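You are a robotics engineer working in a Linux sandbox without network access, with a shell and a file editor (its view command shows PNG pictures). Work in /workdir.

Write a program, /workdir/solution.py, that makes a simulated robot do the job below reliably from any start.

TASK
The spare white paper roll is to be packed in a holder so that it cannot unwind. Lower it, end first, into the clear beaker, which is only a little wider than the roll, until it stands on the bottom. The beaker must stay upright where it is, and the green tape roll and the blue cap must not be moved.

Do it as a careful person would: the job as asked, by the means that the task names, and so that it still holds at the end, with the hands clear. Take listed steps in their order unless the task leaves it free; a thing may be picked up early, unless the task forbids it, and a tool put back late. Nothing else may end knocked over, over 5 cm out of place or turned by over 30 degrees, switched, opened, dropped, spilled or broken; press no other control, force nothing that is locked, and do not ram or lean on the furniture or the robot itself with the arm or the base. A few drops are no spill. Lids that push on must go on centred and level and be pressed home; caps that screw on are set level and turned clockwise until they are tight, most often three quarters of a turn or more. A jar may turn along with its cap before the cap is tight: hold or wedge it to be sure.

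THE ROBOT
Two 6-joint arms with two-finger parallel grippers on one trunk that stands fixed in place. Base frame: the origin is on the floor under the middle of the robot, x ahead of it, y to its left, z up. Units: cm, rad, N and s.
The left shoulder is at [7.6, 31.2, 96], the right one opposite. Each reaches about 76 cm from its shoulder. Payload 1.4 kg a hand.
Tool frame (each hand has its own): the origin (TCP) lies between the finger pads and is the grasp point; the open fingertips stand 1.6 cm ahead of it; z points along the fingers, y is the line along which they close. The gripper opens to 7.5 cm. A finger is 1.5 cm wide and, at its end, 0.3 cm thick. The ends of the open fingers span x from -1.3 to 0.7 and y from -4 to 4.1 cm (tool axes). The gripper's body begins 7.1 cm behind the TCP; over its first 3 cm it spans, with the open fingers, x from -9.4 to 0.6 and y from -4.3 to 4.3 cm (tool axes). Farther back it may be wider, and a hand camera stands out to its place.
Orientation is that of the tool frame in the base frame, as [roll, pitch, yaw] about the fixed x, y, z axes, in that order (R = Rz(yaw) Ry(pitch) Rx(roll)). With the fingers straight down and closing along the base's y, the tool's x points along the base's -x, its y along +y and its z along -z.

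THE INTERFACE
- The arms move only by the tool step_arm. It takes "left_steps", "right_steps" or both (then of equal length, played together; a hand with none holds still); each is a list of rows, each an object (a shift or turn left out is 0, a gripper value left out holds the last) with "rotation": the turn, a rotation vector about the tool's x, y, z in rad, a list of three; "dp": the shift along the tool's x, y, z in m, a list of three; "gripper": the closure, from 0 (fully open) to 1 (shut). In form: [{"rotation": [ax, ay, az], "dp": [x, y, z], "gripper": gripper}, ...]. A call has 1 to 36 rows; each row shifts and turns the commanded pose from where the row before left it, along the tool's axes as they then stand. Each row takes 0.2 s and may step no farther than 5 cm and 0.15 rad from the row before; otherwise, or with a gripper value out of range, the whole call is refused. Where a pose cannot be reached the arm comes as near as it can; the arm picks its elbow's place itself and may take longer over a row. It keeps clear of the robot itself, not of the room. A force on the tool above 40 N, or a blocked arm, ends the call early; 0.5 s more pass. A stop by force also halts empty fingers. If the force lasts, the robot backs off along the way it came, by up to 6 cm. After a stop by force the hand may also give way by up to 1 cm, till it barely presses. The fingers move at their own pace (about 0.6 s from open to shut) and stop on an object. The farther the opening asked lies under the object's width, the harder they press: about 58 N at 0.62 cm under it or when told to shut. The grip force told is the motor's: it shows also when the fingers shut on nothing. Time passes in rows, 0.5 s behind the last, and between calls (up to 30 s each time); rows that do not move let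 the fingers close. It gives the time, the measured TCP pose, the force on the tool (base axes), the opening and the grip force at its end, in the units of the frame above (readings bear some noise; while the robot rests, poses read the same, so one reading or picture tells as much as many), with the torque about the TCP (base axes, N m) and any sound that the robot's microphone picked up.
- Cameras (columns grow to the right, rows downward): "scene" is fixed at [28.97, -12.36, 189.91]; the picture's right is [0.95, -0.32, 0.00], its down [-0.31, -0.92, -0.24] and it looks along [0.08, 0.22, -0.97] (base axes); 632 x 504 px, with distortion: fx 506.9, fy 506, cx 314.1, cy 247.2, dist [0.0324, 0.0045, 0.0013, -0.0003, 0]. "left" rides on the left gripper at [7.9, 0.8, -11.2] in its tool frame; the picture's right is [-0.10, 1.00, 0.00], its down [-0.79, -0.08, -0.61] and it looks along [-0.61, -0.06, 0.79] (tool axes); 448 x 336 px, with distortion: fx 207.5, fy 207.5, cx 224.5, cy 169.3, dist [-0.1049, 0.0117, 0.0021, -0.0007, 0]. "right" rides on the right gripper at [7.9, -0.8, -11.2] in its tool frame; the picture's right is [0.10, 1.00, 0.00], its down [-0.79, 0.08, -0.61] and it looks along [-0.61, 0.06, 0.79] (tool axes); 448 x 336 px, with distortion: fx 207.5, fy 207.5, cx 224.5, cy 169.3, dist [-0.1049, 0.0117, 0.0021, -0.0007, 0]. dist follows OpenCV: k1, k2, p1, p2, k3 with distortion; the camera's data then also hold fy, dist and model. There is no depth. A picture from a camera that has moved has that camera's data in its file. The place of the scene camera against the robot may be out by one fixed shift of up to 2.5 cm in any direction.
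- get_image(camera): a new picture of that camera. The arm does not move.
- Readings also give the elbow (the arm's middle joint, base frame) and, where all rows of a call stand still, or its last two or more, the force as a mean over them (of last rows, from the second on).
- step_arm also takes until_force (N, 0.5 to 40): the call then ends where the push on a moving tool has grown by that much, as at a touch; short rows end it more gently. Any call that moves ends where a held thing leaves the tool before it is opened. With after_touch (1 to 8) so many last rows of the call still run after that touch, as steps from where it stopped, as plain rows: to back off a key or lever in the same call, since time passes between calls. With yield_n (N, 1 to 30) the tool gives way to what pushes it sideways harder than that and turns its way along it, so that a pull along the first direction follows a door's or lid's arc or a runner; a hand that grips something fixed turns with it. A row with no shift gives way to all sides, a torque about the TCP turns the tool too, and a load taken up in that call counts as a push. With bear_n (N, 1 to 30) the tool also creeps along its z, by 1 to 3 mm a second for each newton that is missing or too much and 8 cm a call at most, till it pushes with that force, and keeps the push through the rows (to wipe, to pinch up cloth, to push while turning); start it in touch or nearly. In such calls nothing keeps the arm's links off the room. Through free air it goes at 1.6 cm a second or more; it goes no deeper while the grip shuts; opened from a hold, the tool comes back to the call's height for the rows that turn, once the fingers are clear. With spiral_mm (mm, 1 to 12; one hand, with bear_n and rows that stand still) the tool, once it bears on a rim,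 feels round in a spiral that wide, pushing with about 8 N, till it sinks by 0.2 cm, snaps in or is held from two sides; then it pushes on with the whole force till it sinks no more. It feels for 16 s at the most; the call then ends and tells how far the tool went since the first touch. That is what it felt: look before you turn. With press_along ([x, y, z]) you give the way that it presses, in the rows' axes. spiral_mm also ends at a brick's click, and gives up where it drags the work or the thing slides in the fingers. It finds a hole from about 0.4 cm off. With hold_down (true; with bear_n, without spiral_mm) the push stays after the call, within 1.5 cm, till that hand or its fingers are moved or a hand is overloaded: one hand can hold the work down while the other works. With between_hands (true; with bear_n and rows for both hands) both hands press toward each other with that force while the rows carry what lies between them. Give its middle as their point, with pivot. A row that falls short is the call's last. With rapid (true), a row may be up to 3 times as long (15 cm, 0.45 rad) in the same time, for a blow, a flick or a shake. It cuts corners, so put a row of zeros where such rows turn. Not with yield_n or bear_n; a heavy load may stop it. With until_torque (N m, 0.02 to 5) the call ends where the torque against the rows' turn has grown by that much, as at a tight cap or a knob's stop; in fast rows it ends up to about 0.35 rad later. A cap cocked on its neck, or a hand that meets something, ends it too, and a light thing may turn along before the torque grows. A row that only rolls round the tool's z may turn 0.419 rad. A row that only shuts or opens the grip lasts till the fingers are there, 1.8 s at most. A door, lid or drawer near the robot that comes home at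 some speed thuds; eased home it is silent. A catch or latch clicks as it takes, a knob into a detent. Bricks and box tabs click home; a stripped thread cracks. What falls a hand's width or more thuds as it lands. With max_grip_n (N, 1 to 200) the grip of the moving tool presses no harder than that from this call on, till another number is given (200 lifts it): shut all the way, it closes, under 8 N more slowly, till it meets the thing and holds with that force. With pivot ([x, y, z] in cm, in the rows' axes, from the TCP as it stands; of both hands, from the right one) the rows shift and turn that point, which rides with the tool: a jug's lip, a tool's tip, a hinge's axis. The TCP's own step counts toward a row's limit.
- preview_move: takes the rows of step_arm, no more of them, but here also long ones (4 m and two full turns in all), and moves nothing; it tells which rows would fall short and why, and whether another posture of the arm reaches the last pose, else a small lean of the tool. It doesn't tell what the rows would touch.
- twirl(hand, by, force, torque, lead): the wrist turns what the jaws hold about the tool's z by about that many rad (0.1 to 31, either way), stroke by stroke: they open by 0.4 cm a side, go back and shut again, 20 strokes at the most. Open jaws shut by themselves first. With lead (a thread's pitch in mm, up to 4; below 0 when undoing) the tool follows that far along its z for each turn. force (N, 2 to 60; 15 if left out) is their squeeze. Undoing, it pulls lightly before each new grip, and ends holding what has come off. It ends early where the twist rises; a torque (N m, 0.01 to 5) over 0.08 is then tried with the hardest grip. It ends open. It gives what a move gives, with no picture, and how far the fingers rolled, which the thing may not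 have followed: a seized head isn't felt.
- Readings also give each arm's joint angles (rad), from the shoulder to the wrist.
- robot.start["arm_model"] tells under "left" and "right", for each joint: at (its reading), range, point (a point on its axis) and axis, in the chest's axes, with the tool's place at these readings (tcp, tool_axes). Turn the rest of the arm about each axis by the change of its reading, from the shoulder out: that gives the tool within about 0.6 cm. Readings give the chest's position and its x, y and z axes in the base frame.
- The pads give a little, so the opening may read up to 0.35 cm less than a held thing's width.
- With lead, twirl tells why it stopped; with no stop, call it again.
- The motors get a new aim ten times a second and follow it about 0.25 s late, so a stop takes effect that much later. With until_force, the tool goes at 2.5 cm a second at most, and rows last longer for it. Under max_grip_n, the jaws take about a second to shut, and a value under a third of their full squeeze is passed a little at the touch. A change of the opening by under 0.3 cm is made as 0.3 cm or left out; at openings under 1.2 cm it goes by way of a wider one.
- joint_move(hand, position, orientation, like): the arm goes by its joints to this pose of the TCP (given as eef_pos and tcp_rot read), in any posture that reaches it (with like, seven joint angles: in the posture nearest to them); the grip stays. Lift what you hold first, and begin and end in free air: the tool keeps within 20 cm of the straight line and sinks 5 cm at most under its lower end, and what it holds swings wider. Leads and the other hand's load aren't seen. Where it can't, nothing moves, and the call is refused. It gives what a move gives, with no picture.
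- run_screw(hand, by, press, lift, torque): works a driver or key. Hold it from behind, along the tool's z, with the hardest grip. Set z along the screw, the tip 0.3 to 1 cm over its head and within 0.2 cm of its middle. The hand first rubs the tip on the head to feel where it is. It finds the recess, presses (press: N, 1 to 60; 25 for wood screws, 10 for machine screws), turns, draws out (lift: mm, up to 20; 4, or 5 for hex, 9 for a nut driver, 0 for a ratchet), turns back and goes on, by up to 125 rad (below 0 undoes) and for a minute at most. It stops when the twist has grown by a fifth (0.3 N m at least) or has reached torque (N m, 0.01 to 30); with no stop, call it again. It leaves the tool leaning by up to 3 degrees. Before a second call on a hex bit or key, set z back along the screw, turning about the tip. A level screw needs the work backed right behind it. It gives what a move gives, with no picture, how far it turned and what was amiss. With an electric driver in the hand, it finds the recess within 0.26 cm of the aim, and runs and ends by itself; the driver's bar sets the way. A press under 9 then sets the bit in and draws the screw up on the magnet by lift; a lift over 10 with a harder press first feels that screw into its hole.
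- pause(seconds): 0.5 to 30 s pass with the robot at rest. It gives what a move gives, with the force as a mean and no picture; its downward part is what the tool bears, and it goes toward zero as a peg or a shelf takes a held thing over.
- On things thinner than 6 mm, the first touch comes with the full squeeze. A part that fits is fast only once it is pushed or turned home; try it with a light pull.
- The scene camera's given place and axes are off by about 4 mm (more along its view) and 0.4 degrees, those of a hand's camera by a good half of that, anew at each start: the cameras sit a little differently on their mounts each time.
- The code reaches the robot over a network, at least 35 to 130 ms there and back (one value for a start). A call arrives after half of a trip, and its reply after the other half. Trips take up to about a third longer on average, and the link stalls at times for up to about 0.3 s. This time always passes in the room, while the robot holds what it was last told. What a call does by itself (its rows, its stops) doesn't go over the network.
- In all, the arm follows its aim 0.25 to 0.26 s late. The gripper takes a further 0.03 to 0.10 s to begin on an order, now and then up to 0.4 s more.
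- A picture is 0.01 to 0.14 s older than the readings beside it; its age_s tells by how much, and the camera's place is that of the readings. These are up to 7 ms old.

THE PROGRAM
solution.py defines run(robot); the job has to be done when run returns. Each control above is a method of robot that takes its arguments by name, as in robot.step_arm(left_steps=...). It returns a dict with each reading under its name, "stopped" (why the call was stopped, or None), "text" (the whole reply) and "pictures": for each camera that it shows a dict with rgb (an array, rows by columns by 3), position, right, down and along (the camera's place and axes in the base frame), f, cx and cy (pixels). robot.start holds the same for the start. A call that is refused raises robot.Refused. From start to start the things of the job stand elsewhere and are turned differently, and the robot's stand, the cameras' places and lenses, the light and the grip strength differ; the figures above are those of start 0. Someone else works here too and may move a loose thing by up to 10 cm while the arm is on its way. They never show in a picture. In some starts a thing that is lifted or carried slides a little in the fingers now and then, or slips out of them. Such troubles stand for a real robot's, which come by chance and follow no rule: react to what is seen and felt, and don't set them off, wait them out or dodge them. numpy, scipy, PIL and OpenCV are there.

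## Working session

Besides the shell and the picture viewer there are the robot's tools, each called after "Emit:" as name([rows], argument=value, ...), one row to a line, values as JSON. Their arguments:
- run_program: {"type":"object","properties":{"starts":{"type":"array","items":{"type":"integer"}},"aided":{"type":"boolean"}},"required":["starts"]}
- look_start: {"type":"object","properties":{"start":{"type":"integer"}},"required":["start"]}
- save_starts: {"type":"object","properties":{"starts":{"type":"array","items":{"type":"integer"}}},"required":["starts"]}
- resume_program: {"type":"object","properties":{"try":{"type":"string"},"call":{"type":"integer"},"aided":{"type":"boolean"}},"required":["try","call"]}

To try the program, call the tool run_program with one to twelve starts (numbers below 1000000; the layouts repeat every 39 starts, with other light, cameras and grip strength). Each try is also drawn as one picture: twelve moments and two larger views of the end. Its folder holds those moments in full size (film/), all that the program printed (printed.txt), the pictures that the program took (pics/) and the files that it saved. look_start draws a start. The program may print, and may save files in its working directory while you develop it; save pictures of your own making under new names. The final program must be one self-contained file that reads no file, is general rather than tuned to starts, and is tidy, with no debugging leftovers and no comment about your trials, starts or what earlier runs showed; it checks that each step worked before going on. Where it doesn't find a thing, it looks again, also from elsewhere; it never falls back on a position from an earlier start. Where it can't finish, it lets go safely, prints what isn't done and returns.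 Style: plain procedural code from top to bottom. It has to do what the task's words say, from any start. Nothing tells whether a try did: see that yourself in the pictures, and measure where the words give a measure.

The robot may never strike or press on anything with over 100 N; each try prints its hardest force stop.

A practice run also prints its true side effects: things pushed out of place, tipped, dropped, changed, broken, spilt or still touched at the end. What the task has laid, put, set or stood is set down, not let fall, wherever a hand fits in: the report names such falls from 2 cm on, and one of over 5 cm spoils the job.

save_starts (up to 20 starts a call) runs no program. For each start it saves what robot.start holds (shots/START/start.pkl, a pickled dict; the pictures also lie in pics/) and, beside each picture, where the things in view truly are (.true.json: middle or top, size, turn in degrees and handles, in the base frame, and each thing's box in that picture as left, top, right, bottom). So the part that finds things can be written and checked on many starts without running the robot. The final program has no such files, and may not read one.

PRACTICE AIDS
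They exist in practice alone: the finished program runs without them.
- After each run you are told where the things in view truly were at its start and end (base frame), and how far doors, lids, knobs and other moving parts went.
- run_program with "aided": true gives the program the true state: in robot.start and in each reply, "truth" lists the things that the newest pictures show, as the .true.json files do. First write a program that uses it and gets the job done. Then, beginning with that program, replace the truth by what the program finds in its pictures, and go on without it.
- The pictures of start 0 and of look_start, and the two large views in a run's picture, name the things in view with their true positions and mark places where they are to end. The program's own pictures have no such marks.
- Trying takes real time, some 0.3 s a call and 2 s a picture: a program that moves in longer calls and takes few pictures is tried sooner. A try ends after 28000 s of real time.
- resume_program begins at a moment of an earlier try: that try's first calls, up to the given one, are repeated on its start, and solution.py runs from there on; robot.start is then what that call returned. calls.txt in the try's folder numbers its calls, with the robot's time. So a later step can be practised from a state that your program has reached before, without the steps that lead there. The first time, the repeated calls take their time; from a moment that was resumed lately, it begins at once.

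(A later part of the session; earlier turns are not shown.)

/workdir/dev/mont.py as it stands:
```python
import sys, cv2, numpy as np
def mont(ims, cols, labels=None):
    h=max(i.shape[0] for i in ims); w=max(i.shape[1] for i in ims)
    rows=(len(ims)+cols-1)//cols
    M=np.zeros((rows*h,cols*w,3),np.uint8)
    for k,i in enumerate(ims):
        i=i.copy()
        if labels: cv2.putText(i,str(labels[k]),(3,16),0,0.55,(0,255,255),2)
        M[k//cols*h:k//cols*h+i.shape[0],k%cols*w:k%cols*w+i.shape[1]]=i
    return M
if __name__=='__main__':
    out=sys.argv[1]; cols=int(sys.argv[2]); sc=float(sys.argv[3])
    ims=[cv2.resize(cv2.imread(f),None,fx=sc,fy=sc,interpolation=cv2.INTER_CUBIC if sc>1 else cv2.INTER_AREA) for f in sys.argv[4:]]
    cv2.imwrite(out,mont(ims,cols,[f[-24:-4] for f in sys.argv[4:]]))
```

Emit:
run_program(starts=[1074,1075,1076,390012,390014,390020,390022,390028,780014,780020,780022,780003])

```text
start 1074: the program ran to its end; ended at 308 s after 102 calls; force stops 0; side effects: none; picture: runs/066_start1074/film.png
truly, at the start (base frame, cm): paper roll middle [62.4, 21.1, 92.8], turned -87.0 degrees; lab beaker middle [69.4, -14.1, 94.7], turned 104.0 degrees; insulating tape middle [78.4, 2.7, 90.9], turned 116.0 degrees; cap middle [73.8, 21.5, 91.3], turned -90.0 degrees; blue crate middle [60.5, -63.5, 95.2], turned -90.0 degrees
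truly, at the end (base frame, cm): paper roll middle [69.3, -13.9, 93.2], turned -90.0 degrees; lab beaker middle [69.4, -14.1, 94.7], turned 104.0 degrees; insulating tape middle [78.4, 2.7, 90.9], turned 116.0 degrees; cap middle [73.8, 21.5, 91.3], turned -90.0 degrees; blue crate middle [60.5, -63.5, 95.2], turned -90.0 degrees
Done: the roll stands on the bottom of the beaker.

start 1075: the program ran to its end; ended at 360 s after 122 calls; force stops 0; side effects: none; picture: runs/066_start1075/film.png
truly, at the start (base frame, cm): paper roll middle [65.4, 19.4, 92.8], turned 120.0 degrees; lab beaker middle [76.2, -3.2, 94.7], turned 55.0 degrees; insulating tape middle [85.6, 22.8, 90.9], turned -118.0 degrees; cap middle [75.5, 26.5, 91.3], turned -90.0 degrees
truly, at the end (base frame, cm): paper roll middle [76.4, -3.2, 93.2], turned 67.0 degrees; lab beaker middle [76.2, -3.2, 94.7], turned 55.0 degrees; insulating tape middle [85.6, 22.8, 90.9], turned -118.0 degrees; cap middle [75.5, 26.5, 91.3], turned -90.0 degrees; blue crate middle [65.5, -58.5, 95.2], turned -90.0 degrees
Done: the roll stands on the bottom of the beaker.

start 1076: the program ran to its end; ended at 224 s after 73 calls; force stops 0; side effects: none; picture: runs/066_start1076/film.png
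truly, at the start (base frame, cm): paper roll middle [56.3, 21.9, 92.8], turned -14.0 degrees; lab beaker middle [54.1, -2.2, 94.7], turned -170.0 degrees; insulating tape middle [78.3, 39.3, 90.9], turned 75.0 degrees; cap middle [63.0, 38.6, 91.3], turned -90.0 degrees; blue crate middle [60.5, -53.5, 95.2], turned -90.0 degrees
truly, at the end (base frame, cm): paper roll middle [53.9, -2.2, 93.2], turned -39.0 degrees; lab beaker middle [54.1, -2.2, 94.7], turned -170.0 degrees; insulating tape middle [78.3, 39.3, 90.9], turned 75.0 degrees; cap middle [63.0, 38.6, 91.3], turned -90.0 degrees; blue crate middle [60.5, -53.5, 95.2], turned -90.0 degrees
Done: the roll stands on the bottom of the beaker.

start 390012: the program ran to its end; ended at 337 s after 113 calls; force stops 0; side effects: none; picture: runs/066_start390012/film.png
truly, at the start (base frame, cm): paper roll middle [61.0, 14.4, 92.8], turned -151.0 degrees; lab beaker middle [78.0, -4.1, 94.7], turned -27.0 degrees; insulating tape middle [78.5, 9.8, 90.9], turned -14.0 degrees; cap middle [73.0, 21.5, 91.3], turned -90.0 degrees
truly, at the end (base frame, cm): paper roll middle [78.3, -4.2, 93.2], turned -26.0 degrees; lab beaker middle [78.0, -4.1, 94.7], turned -27.0 degrees; insulating tape middle [78.5, 9.8, 90.9], turned -14.0 degrees; cap middle [73.0, 21.5, 91.3], turned -90.0 degrees; blue crate middle [60.5, -63.5, 95.2], turned -90.0 degrees
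Done: the roll stands on the bottom of the beaker.

start 390014: the program ran to its end; ended at 342 s after 116 calls; force stops 0; side effects: none; picture: runs/066_start390014/film.png
truly, at the start (base frame, cm): paper roll middle [59.8, 20.6, 92.8], turned 103.0 degrees; lab beaker middle [80.3, -8.6, 94.7], turned -115.0 degrees; insulating tape middle [80.6, 25.4, 90.9], turned 169.0 degrees; cap middle [68.5, 21.5, 91.3], turned -90.0 degrees
truly, at the end (base frame, cm): paper roll middle [80.2, -8.7, 93.2], turned 84.0 degrees; lab beaker middle [80.3, -8.6, 94.7], turned -115.0 degrees; insulating tape middle [80.6, 25.4, 90.9], turned 169.0 degrees; cap middle [68.5, 21.5, 91.3], turned -90.0 degrees; blue crate middle [60.5, -63.5, 95.2], turned -90.0 degrees
Done: the roll stands on the bottom of the beaker.

start 390020: the program ran to its end; ended at 441 s after 139 calls; force stops 0; side effects: none; picture: runs/066_start390020/film.png
truly, at the start (base frame, cm): paper roll middle [61.8, 8.4, 92.8], turned 8.0 degrees; lab beaker middle [79.8, -7.6, 94.7], turned 26.0 degrees; insulating tape middle [76.0, 13.9, 90.9], turned 164.0 degrees; cap middle [68.0, 27.7, 91.3], turned -90.0 degrees
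truly, at the end (base frame, cm): paper roll middle [80.5, -7.6, 93.2], turned 168.0 degrees; lab beaker middle [80.1, -7.7, 94.7], turned 27.0 degrees; insulating tape middle [76.0, 13.9, 90.9], turned 164.0 degrees; cap middle [68.0, 27.7, 91.3], turned -90.0 degrees
Trouble: the beaker isn't where it was expected.
Done: the roll stands on the bottom of the beaker.

start 390022: the program ran to its end; ended at 349 s after 121 calls; force stops 0; side effects: none; picture: runs/066_start390022/film.png
truly, at the start (base frame, cm): paper roll middle [65.4, 19.4, 92.8], turned 120.0 degrees; lab beaker middle [76.2, -3.2, 94.7], turned 55.0 degrees; insulating tape middle [85.6, 22.8, 90.9], turned -118.0 degrees; cap middle [75.5, 26.5, 91.3], turned -90.0 degrees
truly, at the end (base frame, cm): paper roll middle [76.1, -3.5, 93.2], turned 70.0 degrees; lab beaker middle [76.3, -3.5, 94.7], turned 62.0 degrees; insulating tape middle [85.6, 22.8, 90.9], turned -118.0 degrees; cap middle [75.5, 26.5, 91.3], turned -90.0 degrees; blue crate middle [65.5, -58.5, 95.2], turned -90.0 degrees
Done: the roll stands on the bottom of the beaker.

start 390028: the program ran to its end; ended at 346 s after 119 calls; force stops 0; side effects: none; picture: runs/066_start390028/film.png
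truly, at the start (base frame, cm): paper roll middle [59.3, 30.2, 92.8], turned 102.0 degrees; lab beaker middle [77.3, -0.2, 94.7], turned -118.0 degrees; insulating tape middle [80.6, 35.1, 90.9], turned 146.0 degrees; cap middle [68.0, 29.4, 91.3], turned -90.0 degrees; blue crate middle [65.5, -48.5, 95.2], turned -90.0 degrees
truly, at the end (base frame, cm): paper roll middle [77.4, -0.2, 93.2], turned 106.0 degrees; lab beaker middle [77.3, -0.2, 94.7], turned -118.0 degrees; insulating tape middle [80.6, 35.1, 90.9], turned 146.0 degrees; cap middle [68.0, 29.4, 91.3], turned -90.0 degrees; blue crate middle [65.5, -48.5, 95.2], turned -90.0 degrees
Done: the roll stands on the bottom of the beaker.

start 780014: the program ran to its end; ended at 989 s after 320 calls; force stops 0; side effects: none; picture: runs/066_start780014/film.png
truly, at the start (base frame, cm): paper roll middle [59.8, 20.6, 92.8], turned 103.0 degrees; lab beaker middle [80.3, -8.6, 94.7], turned -115.0 degrees; insulating tape middle [80.6, 25.4, 90.9], turned 169.0 degrees; cap middle [68.5, 21.5, 91.3], turned -90.0 degrees
truly, at the end (base frame, cm): paper roll middle [80.4, -8.8, 93.2], turned -152.0 degrees; lab beaker middle [80.3, -8.6, 94.7], turned -115.0 degrees; insulating tape middle [80.6, 25.4, 90.9], turned 169.0 degrees; cap middle [68.5, 21.5, 91.3], turned -90.0 degrees; blue crate middle [60.5, -63.5, 95.2], turned -90.0 degrees
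Trouble: the right arm was stopped: stopped in row 13 (right hand): the held thing left the tool; the commanded pose is now the measured one.
Trouble: the left arm was stopped: stopped in row 16 (left hand): the held thing left the tool; the commanded pose is now the measured one.
Trouble at the beaker: the right hand doesn't get to its place.
Done: the roll stands on the bottom of the beaker.

start 780020: the program ran to its end; ended at 329 s after 106 calls; force stops 0; side effects: none; picture: runs/066_start780020/film.png
truly, at the start (base frame, cm): paper roll middle [61.8, 8.4, 92.8], turned 8.0 degrees; lab beaker middle [79.8, -7.6, 94.7], turned 26.0 degrees; insulating tape middle [76.0, 13.9, 90.9], turned 164.0 degrees; cap middle [68.0, 27.7, 91.3], turned -90.0 degrees
truly, at the end (base frame, cm): paper roll middle [80.1, -7.3, 93.2], turned 166.0 degrees; lab beaker middle [79.9, -7.5, 94.7], turned 27.0 degrees; insulating tape middle [76.0, 13.9, 90.9], turned 164.0 degrees; cap middle [68.0, 27.7, 91.3], turned -90.0 degrees
Done: the roll stands on the bottom of the beaker.

start 780022: the program ran to its end; ended at 346 s after 119 calls; force stops 0; side effects: none; picture: runs/066_start780022/film.png
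truly, at the start (base frame, cm): paper roll middle [65.4, 19.4, 92.8], turned 120.0 degrees; lab beaker middle [76.2, -3.2, 94.7], turned 55.0 degrees; insulating tape middle [85.6, 22.8, 90.9], turned -118.0 degrees; cap middle [75.5, 26.5, 91.3], turned -90.0 degrees
truly, at the end (base frame, cm): paper roll middle [76.5, -3.0, 93.2], turned 71.0 degrees; lab beaker middle [76.2, -3.2, 94.7], turned 55.0 degrees; insulating tape middle [85.6, 22.8, 90.9], turned -118.0 degrees; cap middle [75.5, 26.5, 91.3], turned -90.0 degrees; blue crate middle [65.5, -58.5, 95.2], turned -90.0 degrees
Done: the roll stands on the bottom of the beaker.

start 780003: the program ran to its end; ended at 320 s after 111 calls; force stops 0; side effects: none; picture: runs/066_start780003/film.png
truly, at the start (base frame, cm): paper roll middle [50.7, 15.8, 92.8], turned -145.0 degrees; lab beaker middle [69.4, 3.3, 94.7], turned 62.0 degrees; insulating tape middle [73.8, 31.9, 90.9], turned 117.0 degrees; cap middle [58.0, 31.8, 91.3], turned -90.0 degrees; blue crate middle [55.5, -48.5, 95.2], turned -90.0 degrees
truly, at the end (base frame, cm): paper roll middle [69.6, 3.3, 93.2], turned -25.0 degrees; lab beaker middle [69.4, 3.3, 94.7], turned 62.0 degrees; insulating tape middle [73.8, 31.9, 90.9], turned 117.0 degrees; cap middle [58.0, 31.8, 91.3], turned -90.0 degrees; blue crate middle [55.5, -48.5, 95.2], turned -90.0 degrees
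Done: the roll stands on the bottom of the beaker.
```

View /workdir/runs/066_start780014/film.png

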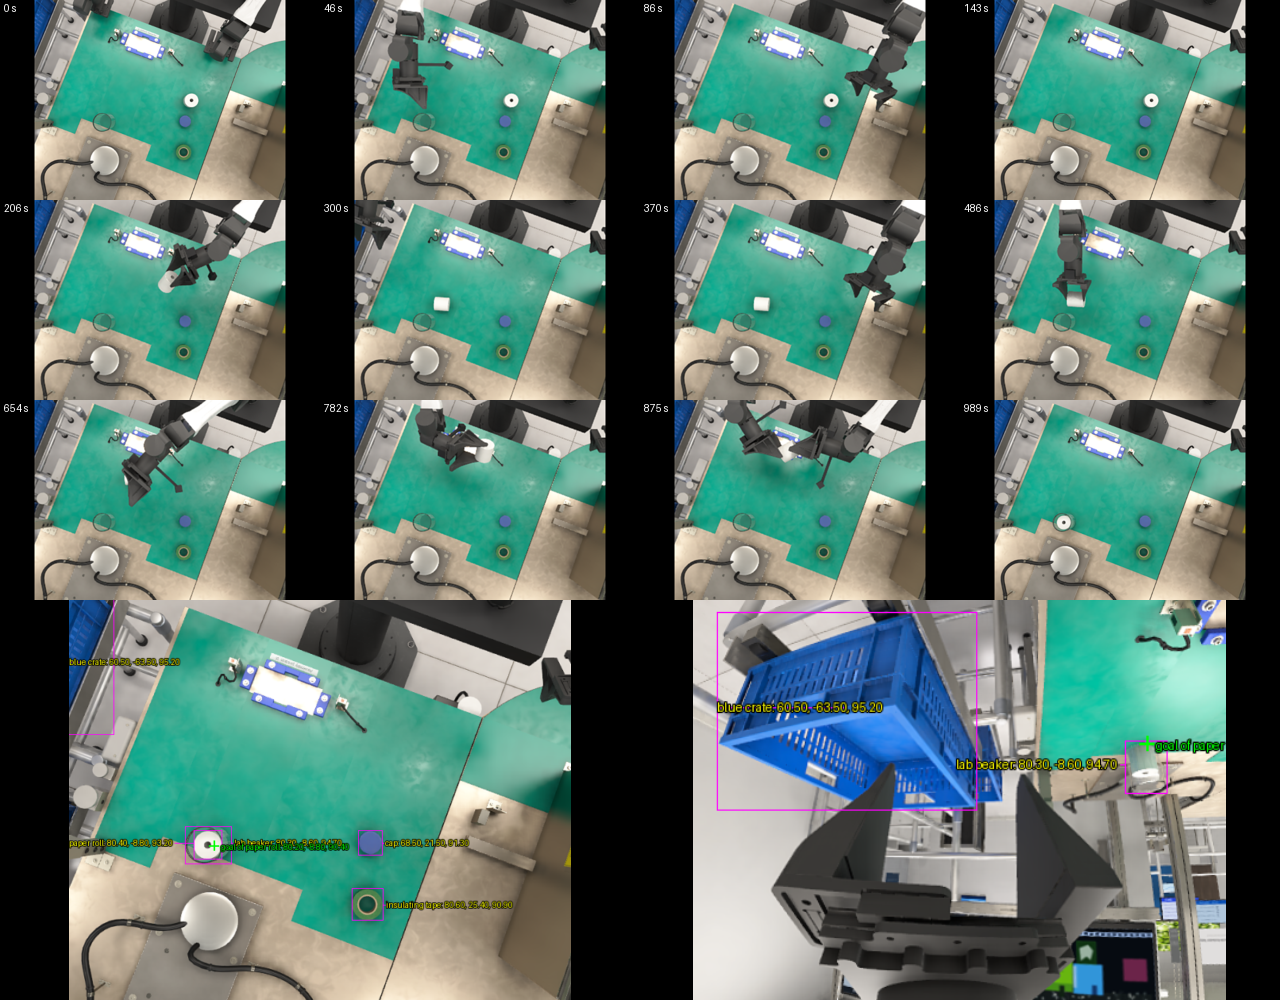

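```bash
cd /workdir && ls runs/066_start780014/pics/*scene.png && python3 dev/mont.py dev/m.png 3 0.7 runs/066_start780014/pics/*scene.png; for r in 063 064 065 066; do for f in runs/${r}_*/printed.txt; do n=$(grep -c "held thing left" $f); [ $n -gt 0 ] && echo $f $n; done; done; grep -h Trouble runs/06[3-6]_*/printed.txt | grep -v "held thing" ; cmp solution.py runs/066_start780014/solution.py && cmp solution.py runs/063_start1038/solution.py && echo same; grep -n "open(\|truth\|pickle\|print(" solution.py; python3 -m pyflakes solution.py 2>&1 | head
```

```text
runs/066_start780014/pics/000_scene.png
runs/066_start780014/pics/016_scene.png
runs/066_start780014/pics/055_scene.png
runs/066_start780014/pics/056_scene.png
runs/066_start780014/pics/124_scene.png
runs/066_start780014/pics/151_scene.png
runs/066_start780014/pics/152_scene.png
runs/066_start780014/pics/219_scene.png
runs/066_start780014/pics/250_scene.png
runs/066_start780014/pics/251_scene.png
runs/063_start1038/printed.txt 1
runs/063_start1039/printed.txt 1
runs/063_start1044/printed.txt 1
runs/063_start1046/printed.txt 1
runs/063_start1048/printed.txt 1
runs/064_start1058/printed.txt 1
runs/065_start1062/printed.txt 1
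runs/065_start1063/printed.txt 1
runs/065_start1067/printed.txt 1
runs/065_start1069/printed.txt 1
runs/066_start780014/printed.txt 2
Trouble at the beaker: the right hand doesn't get to its place.
Trouble: the beaker isn't where it was expected.
Trouble at the beaker: the right hand doesn't get to its place.
same
819:            print(f"Trouble at the beaker: {trouble}.")
943:            print(f"Trouble: {trouble}.")
953:                print("Done: the roll stands on the bottom of the beaker.")
959:    print("Not done: the roll doesn't stand in the beaker.")
python3.13: No module named pyflakes
```

View /workdir/dev/m.png

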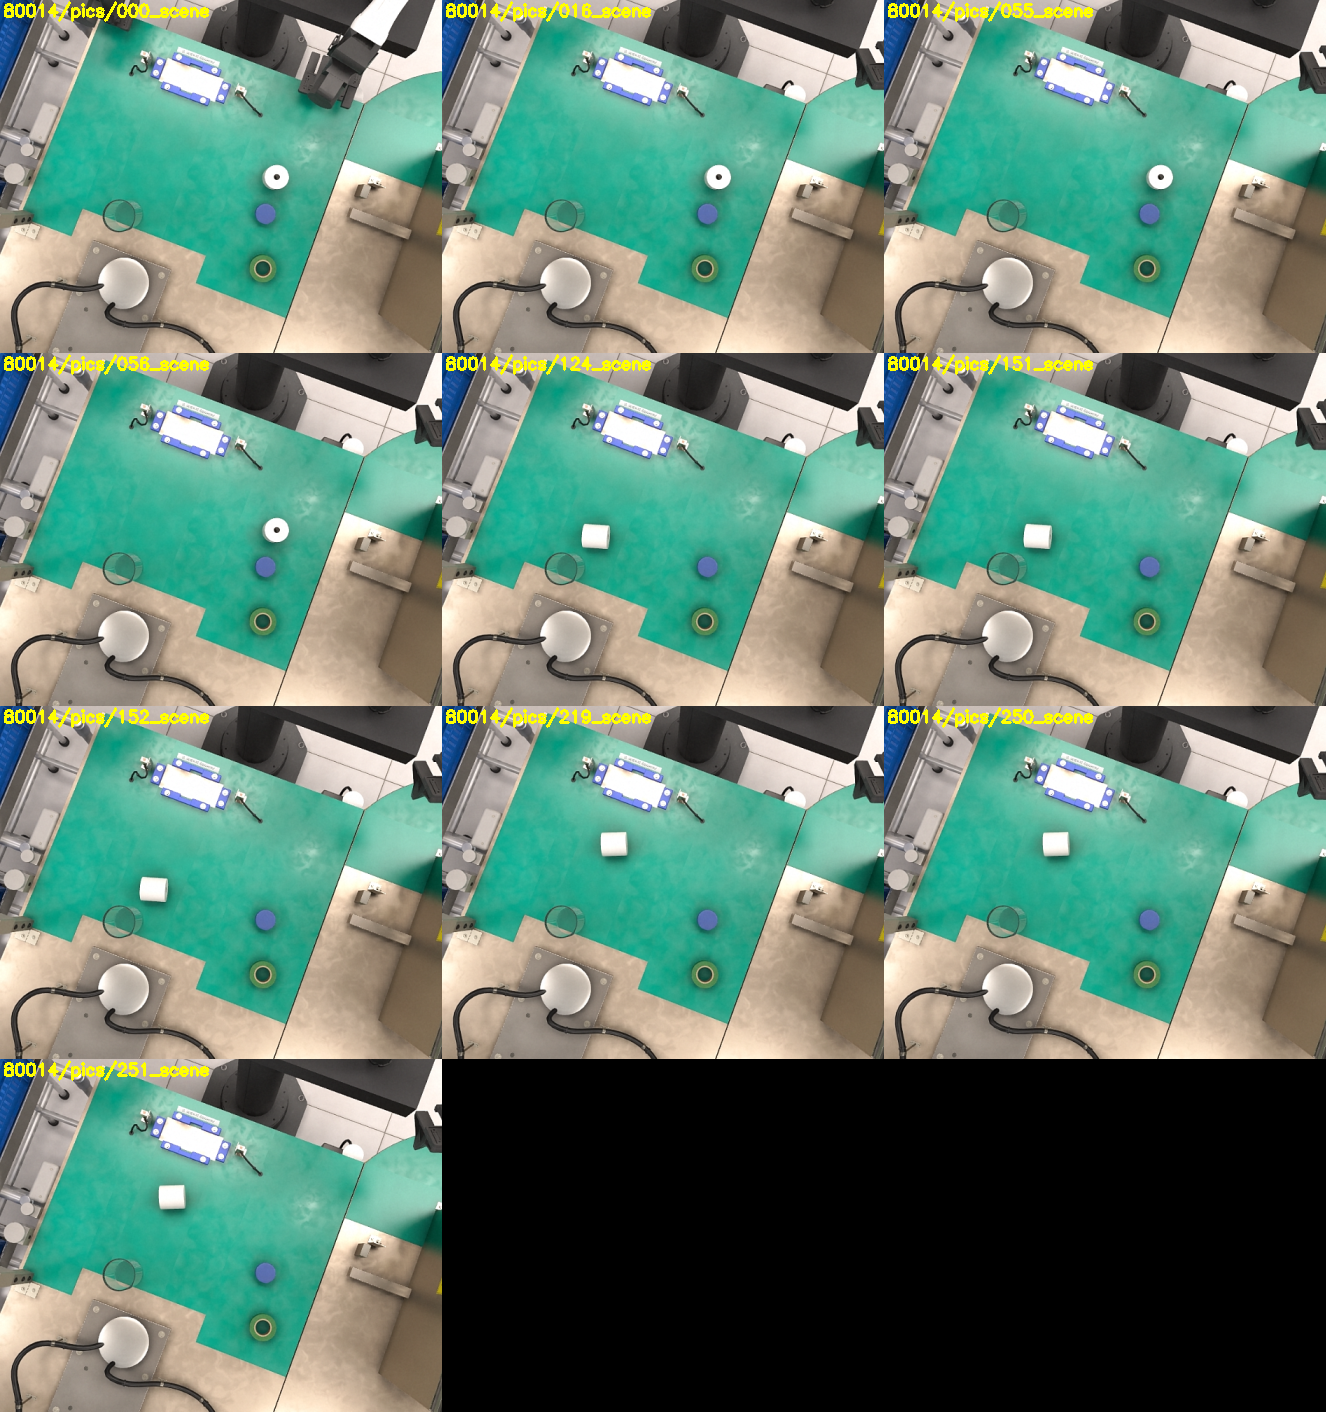

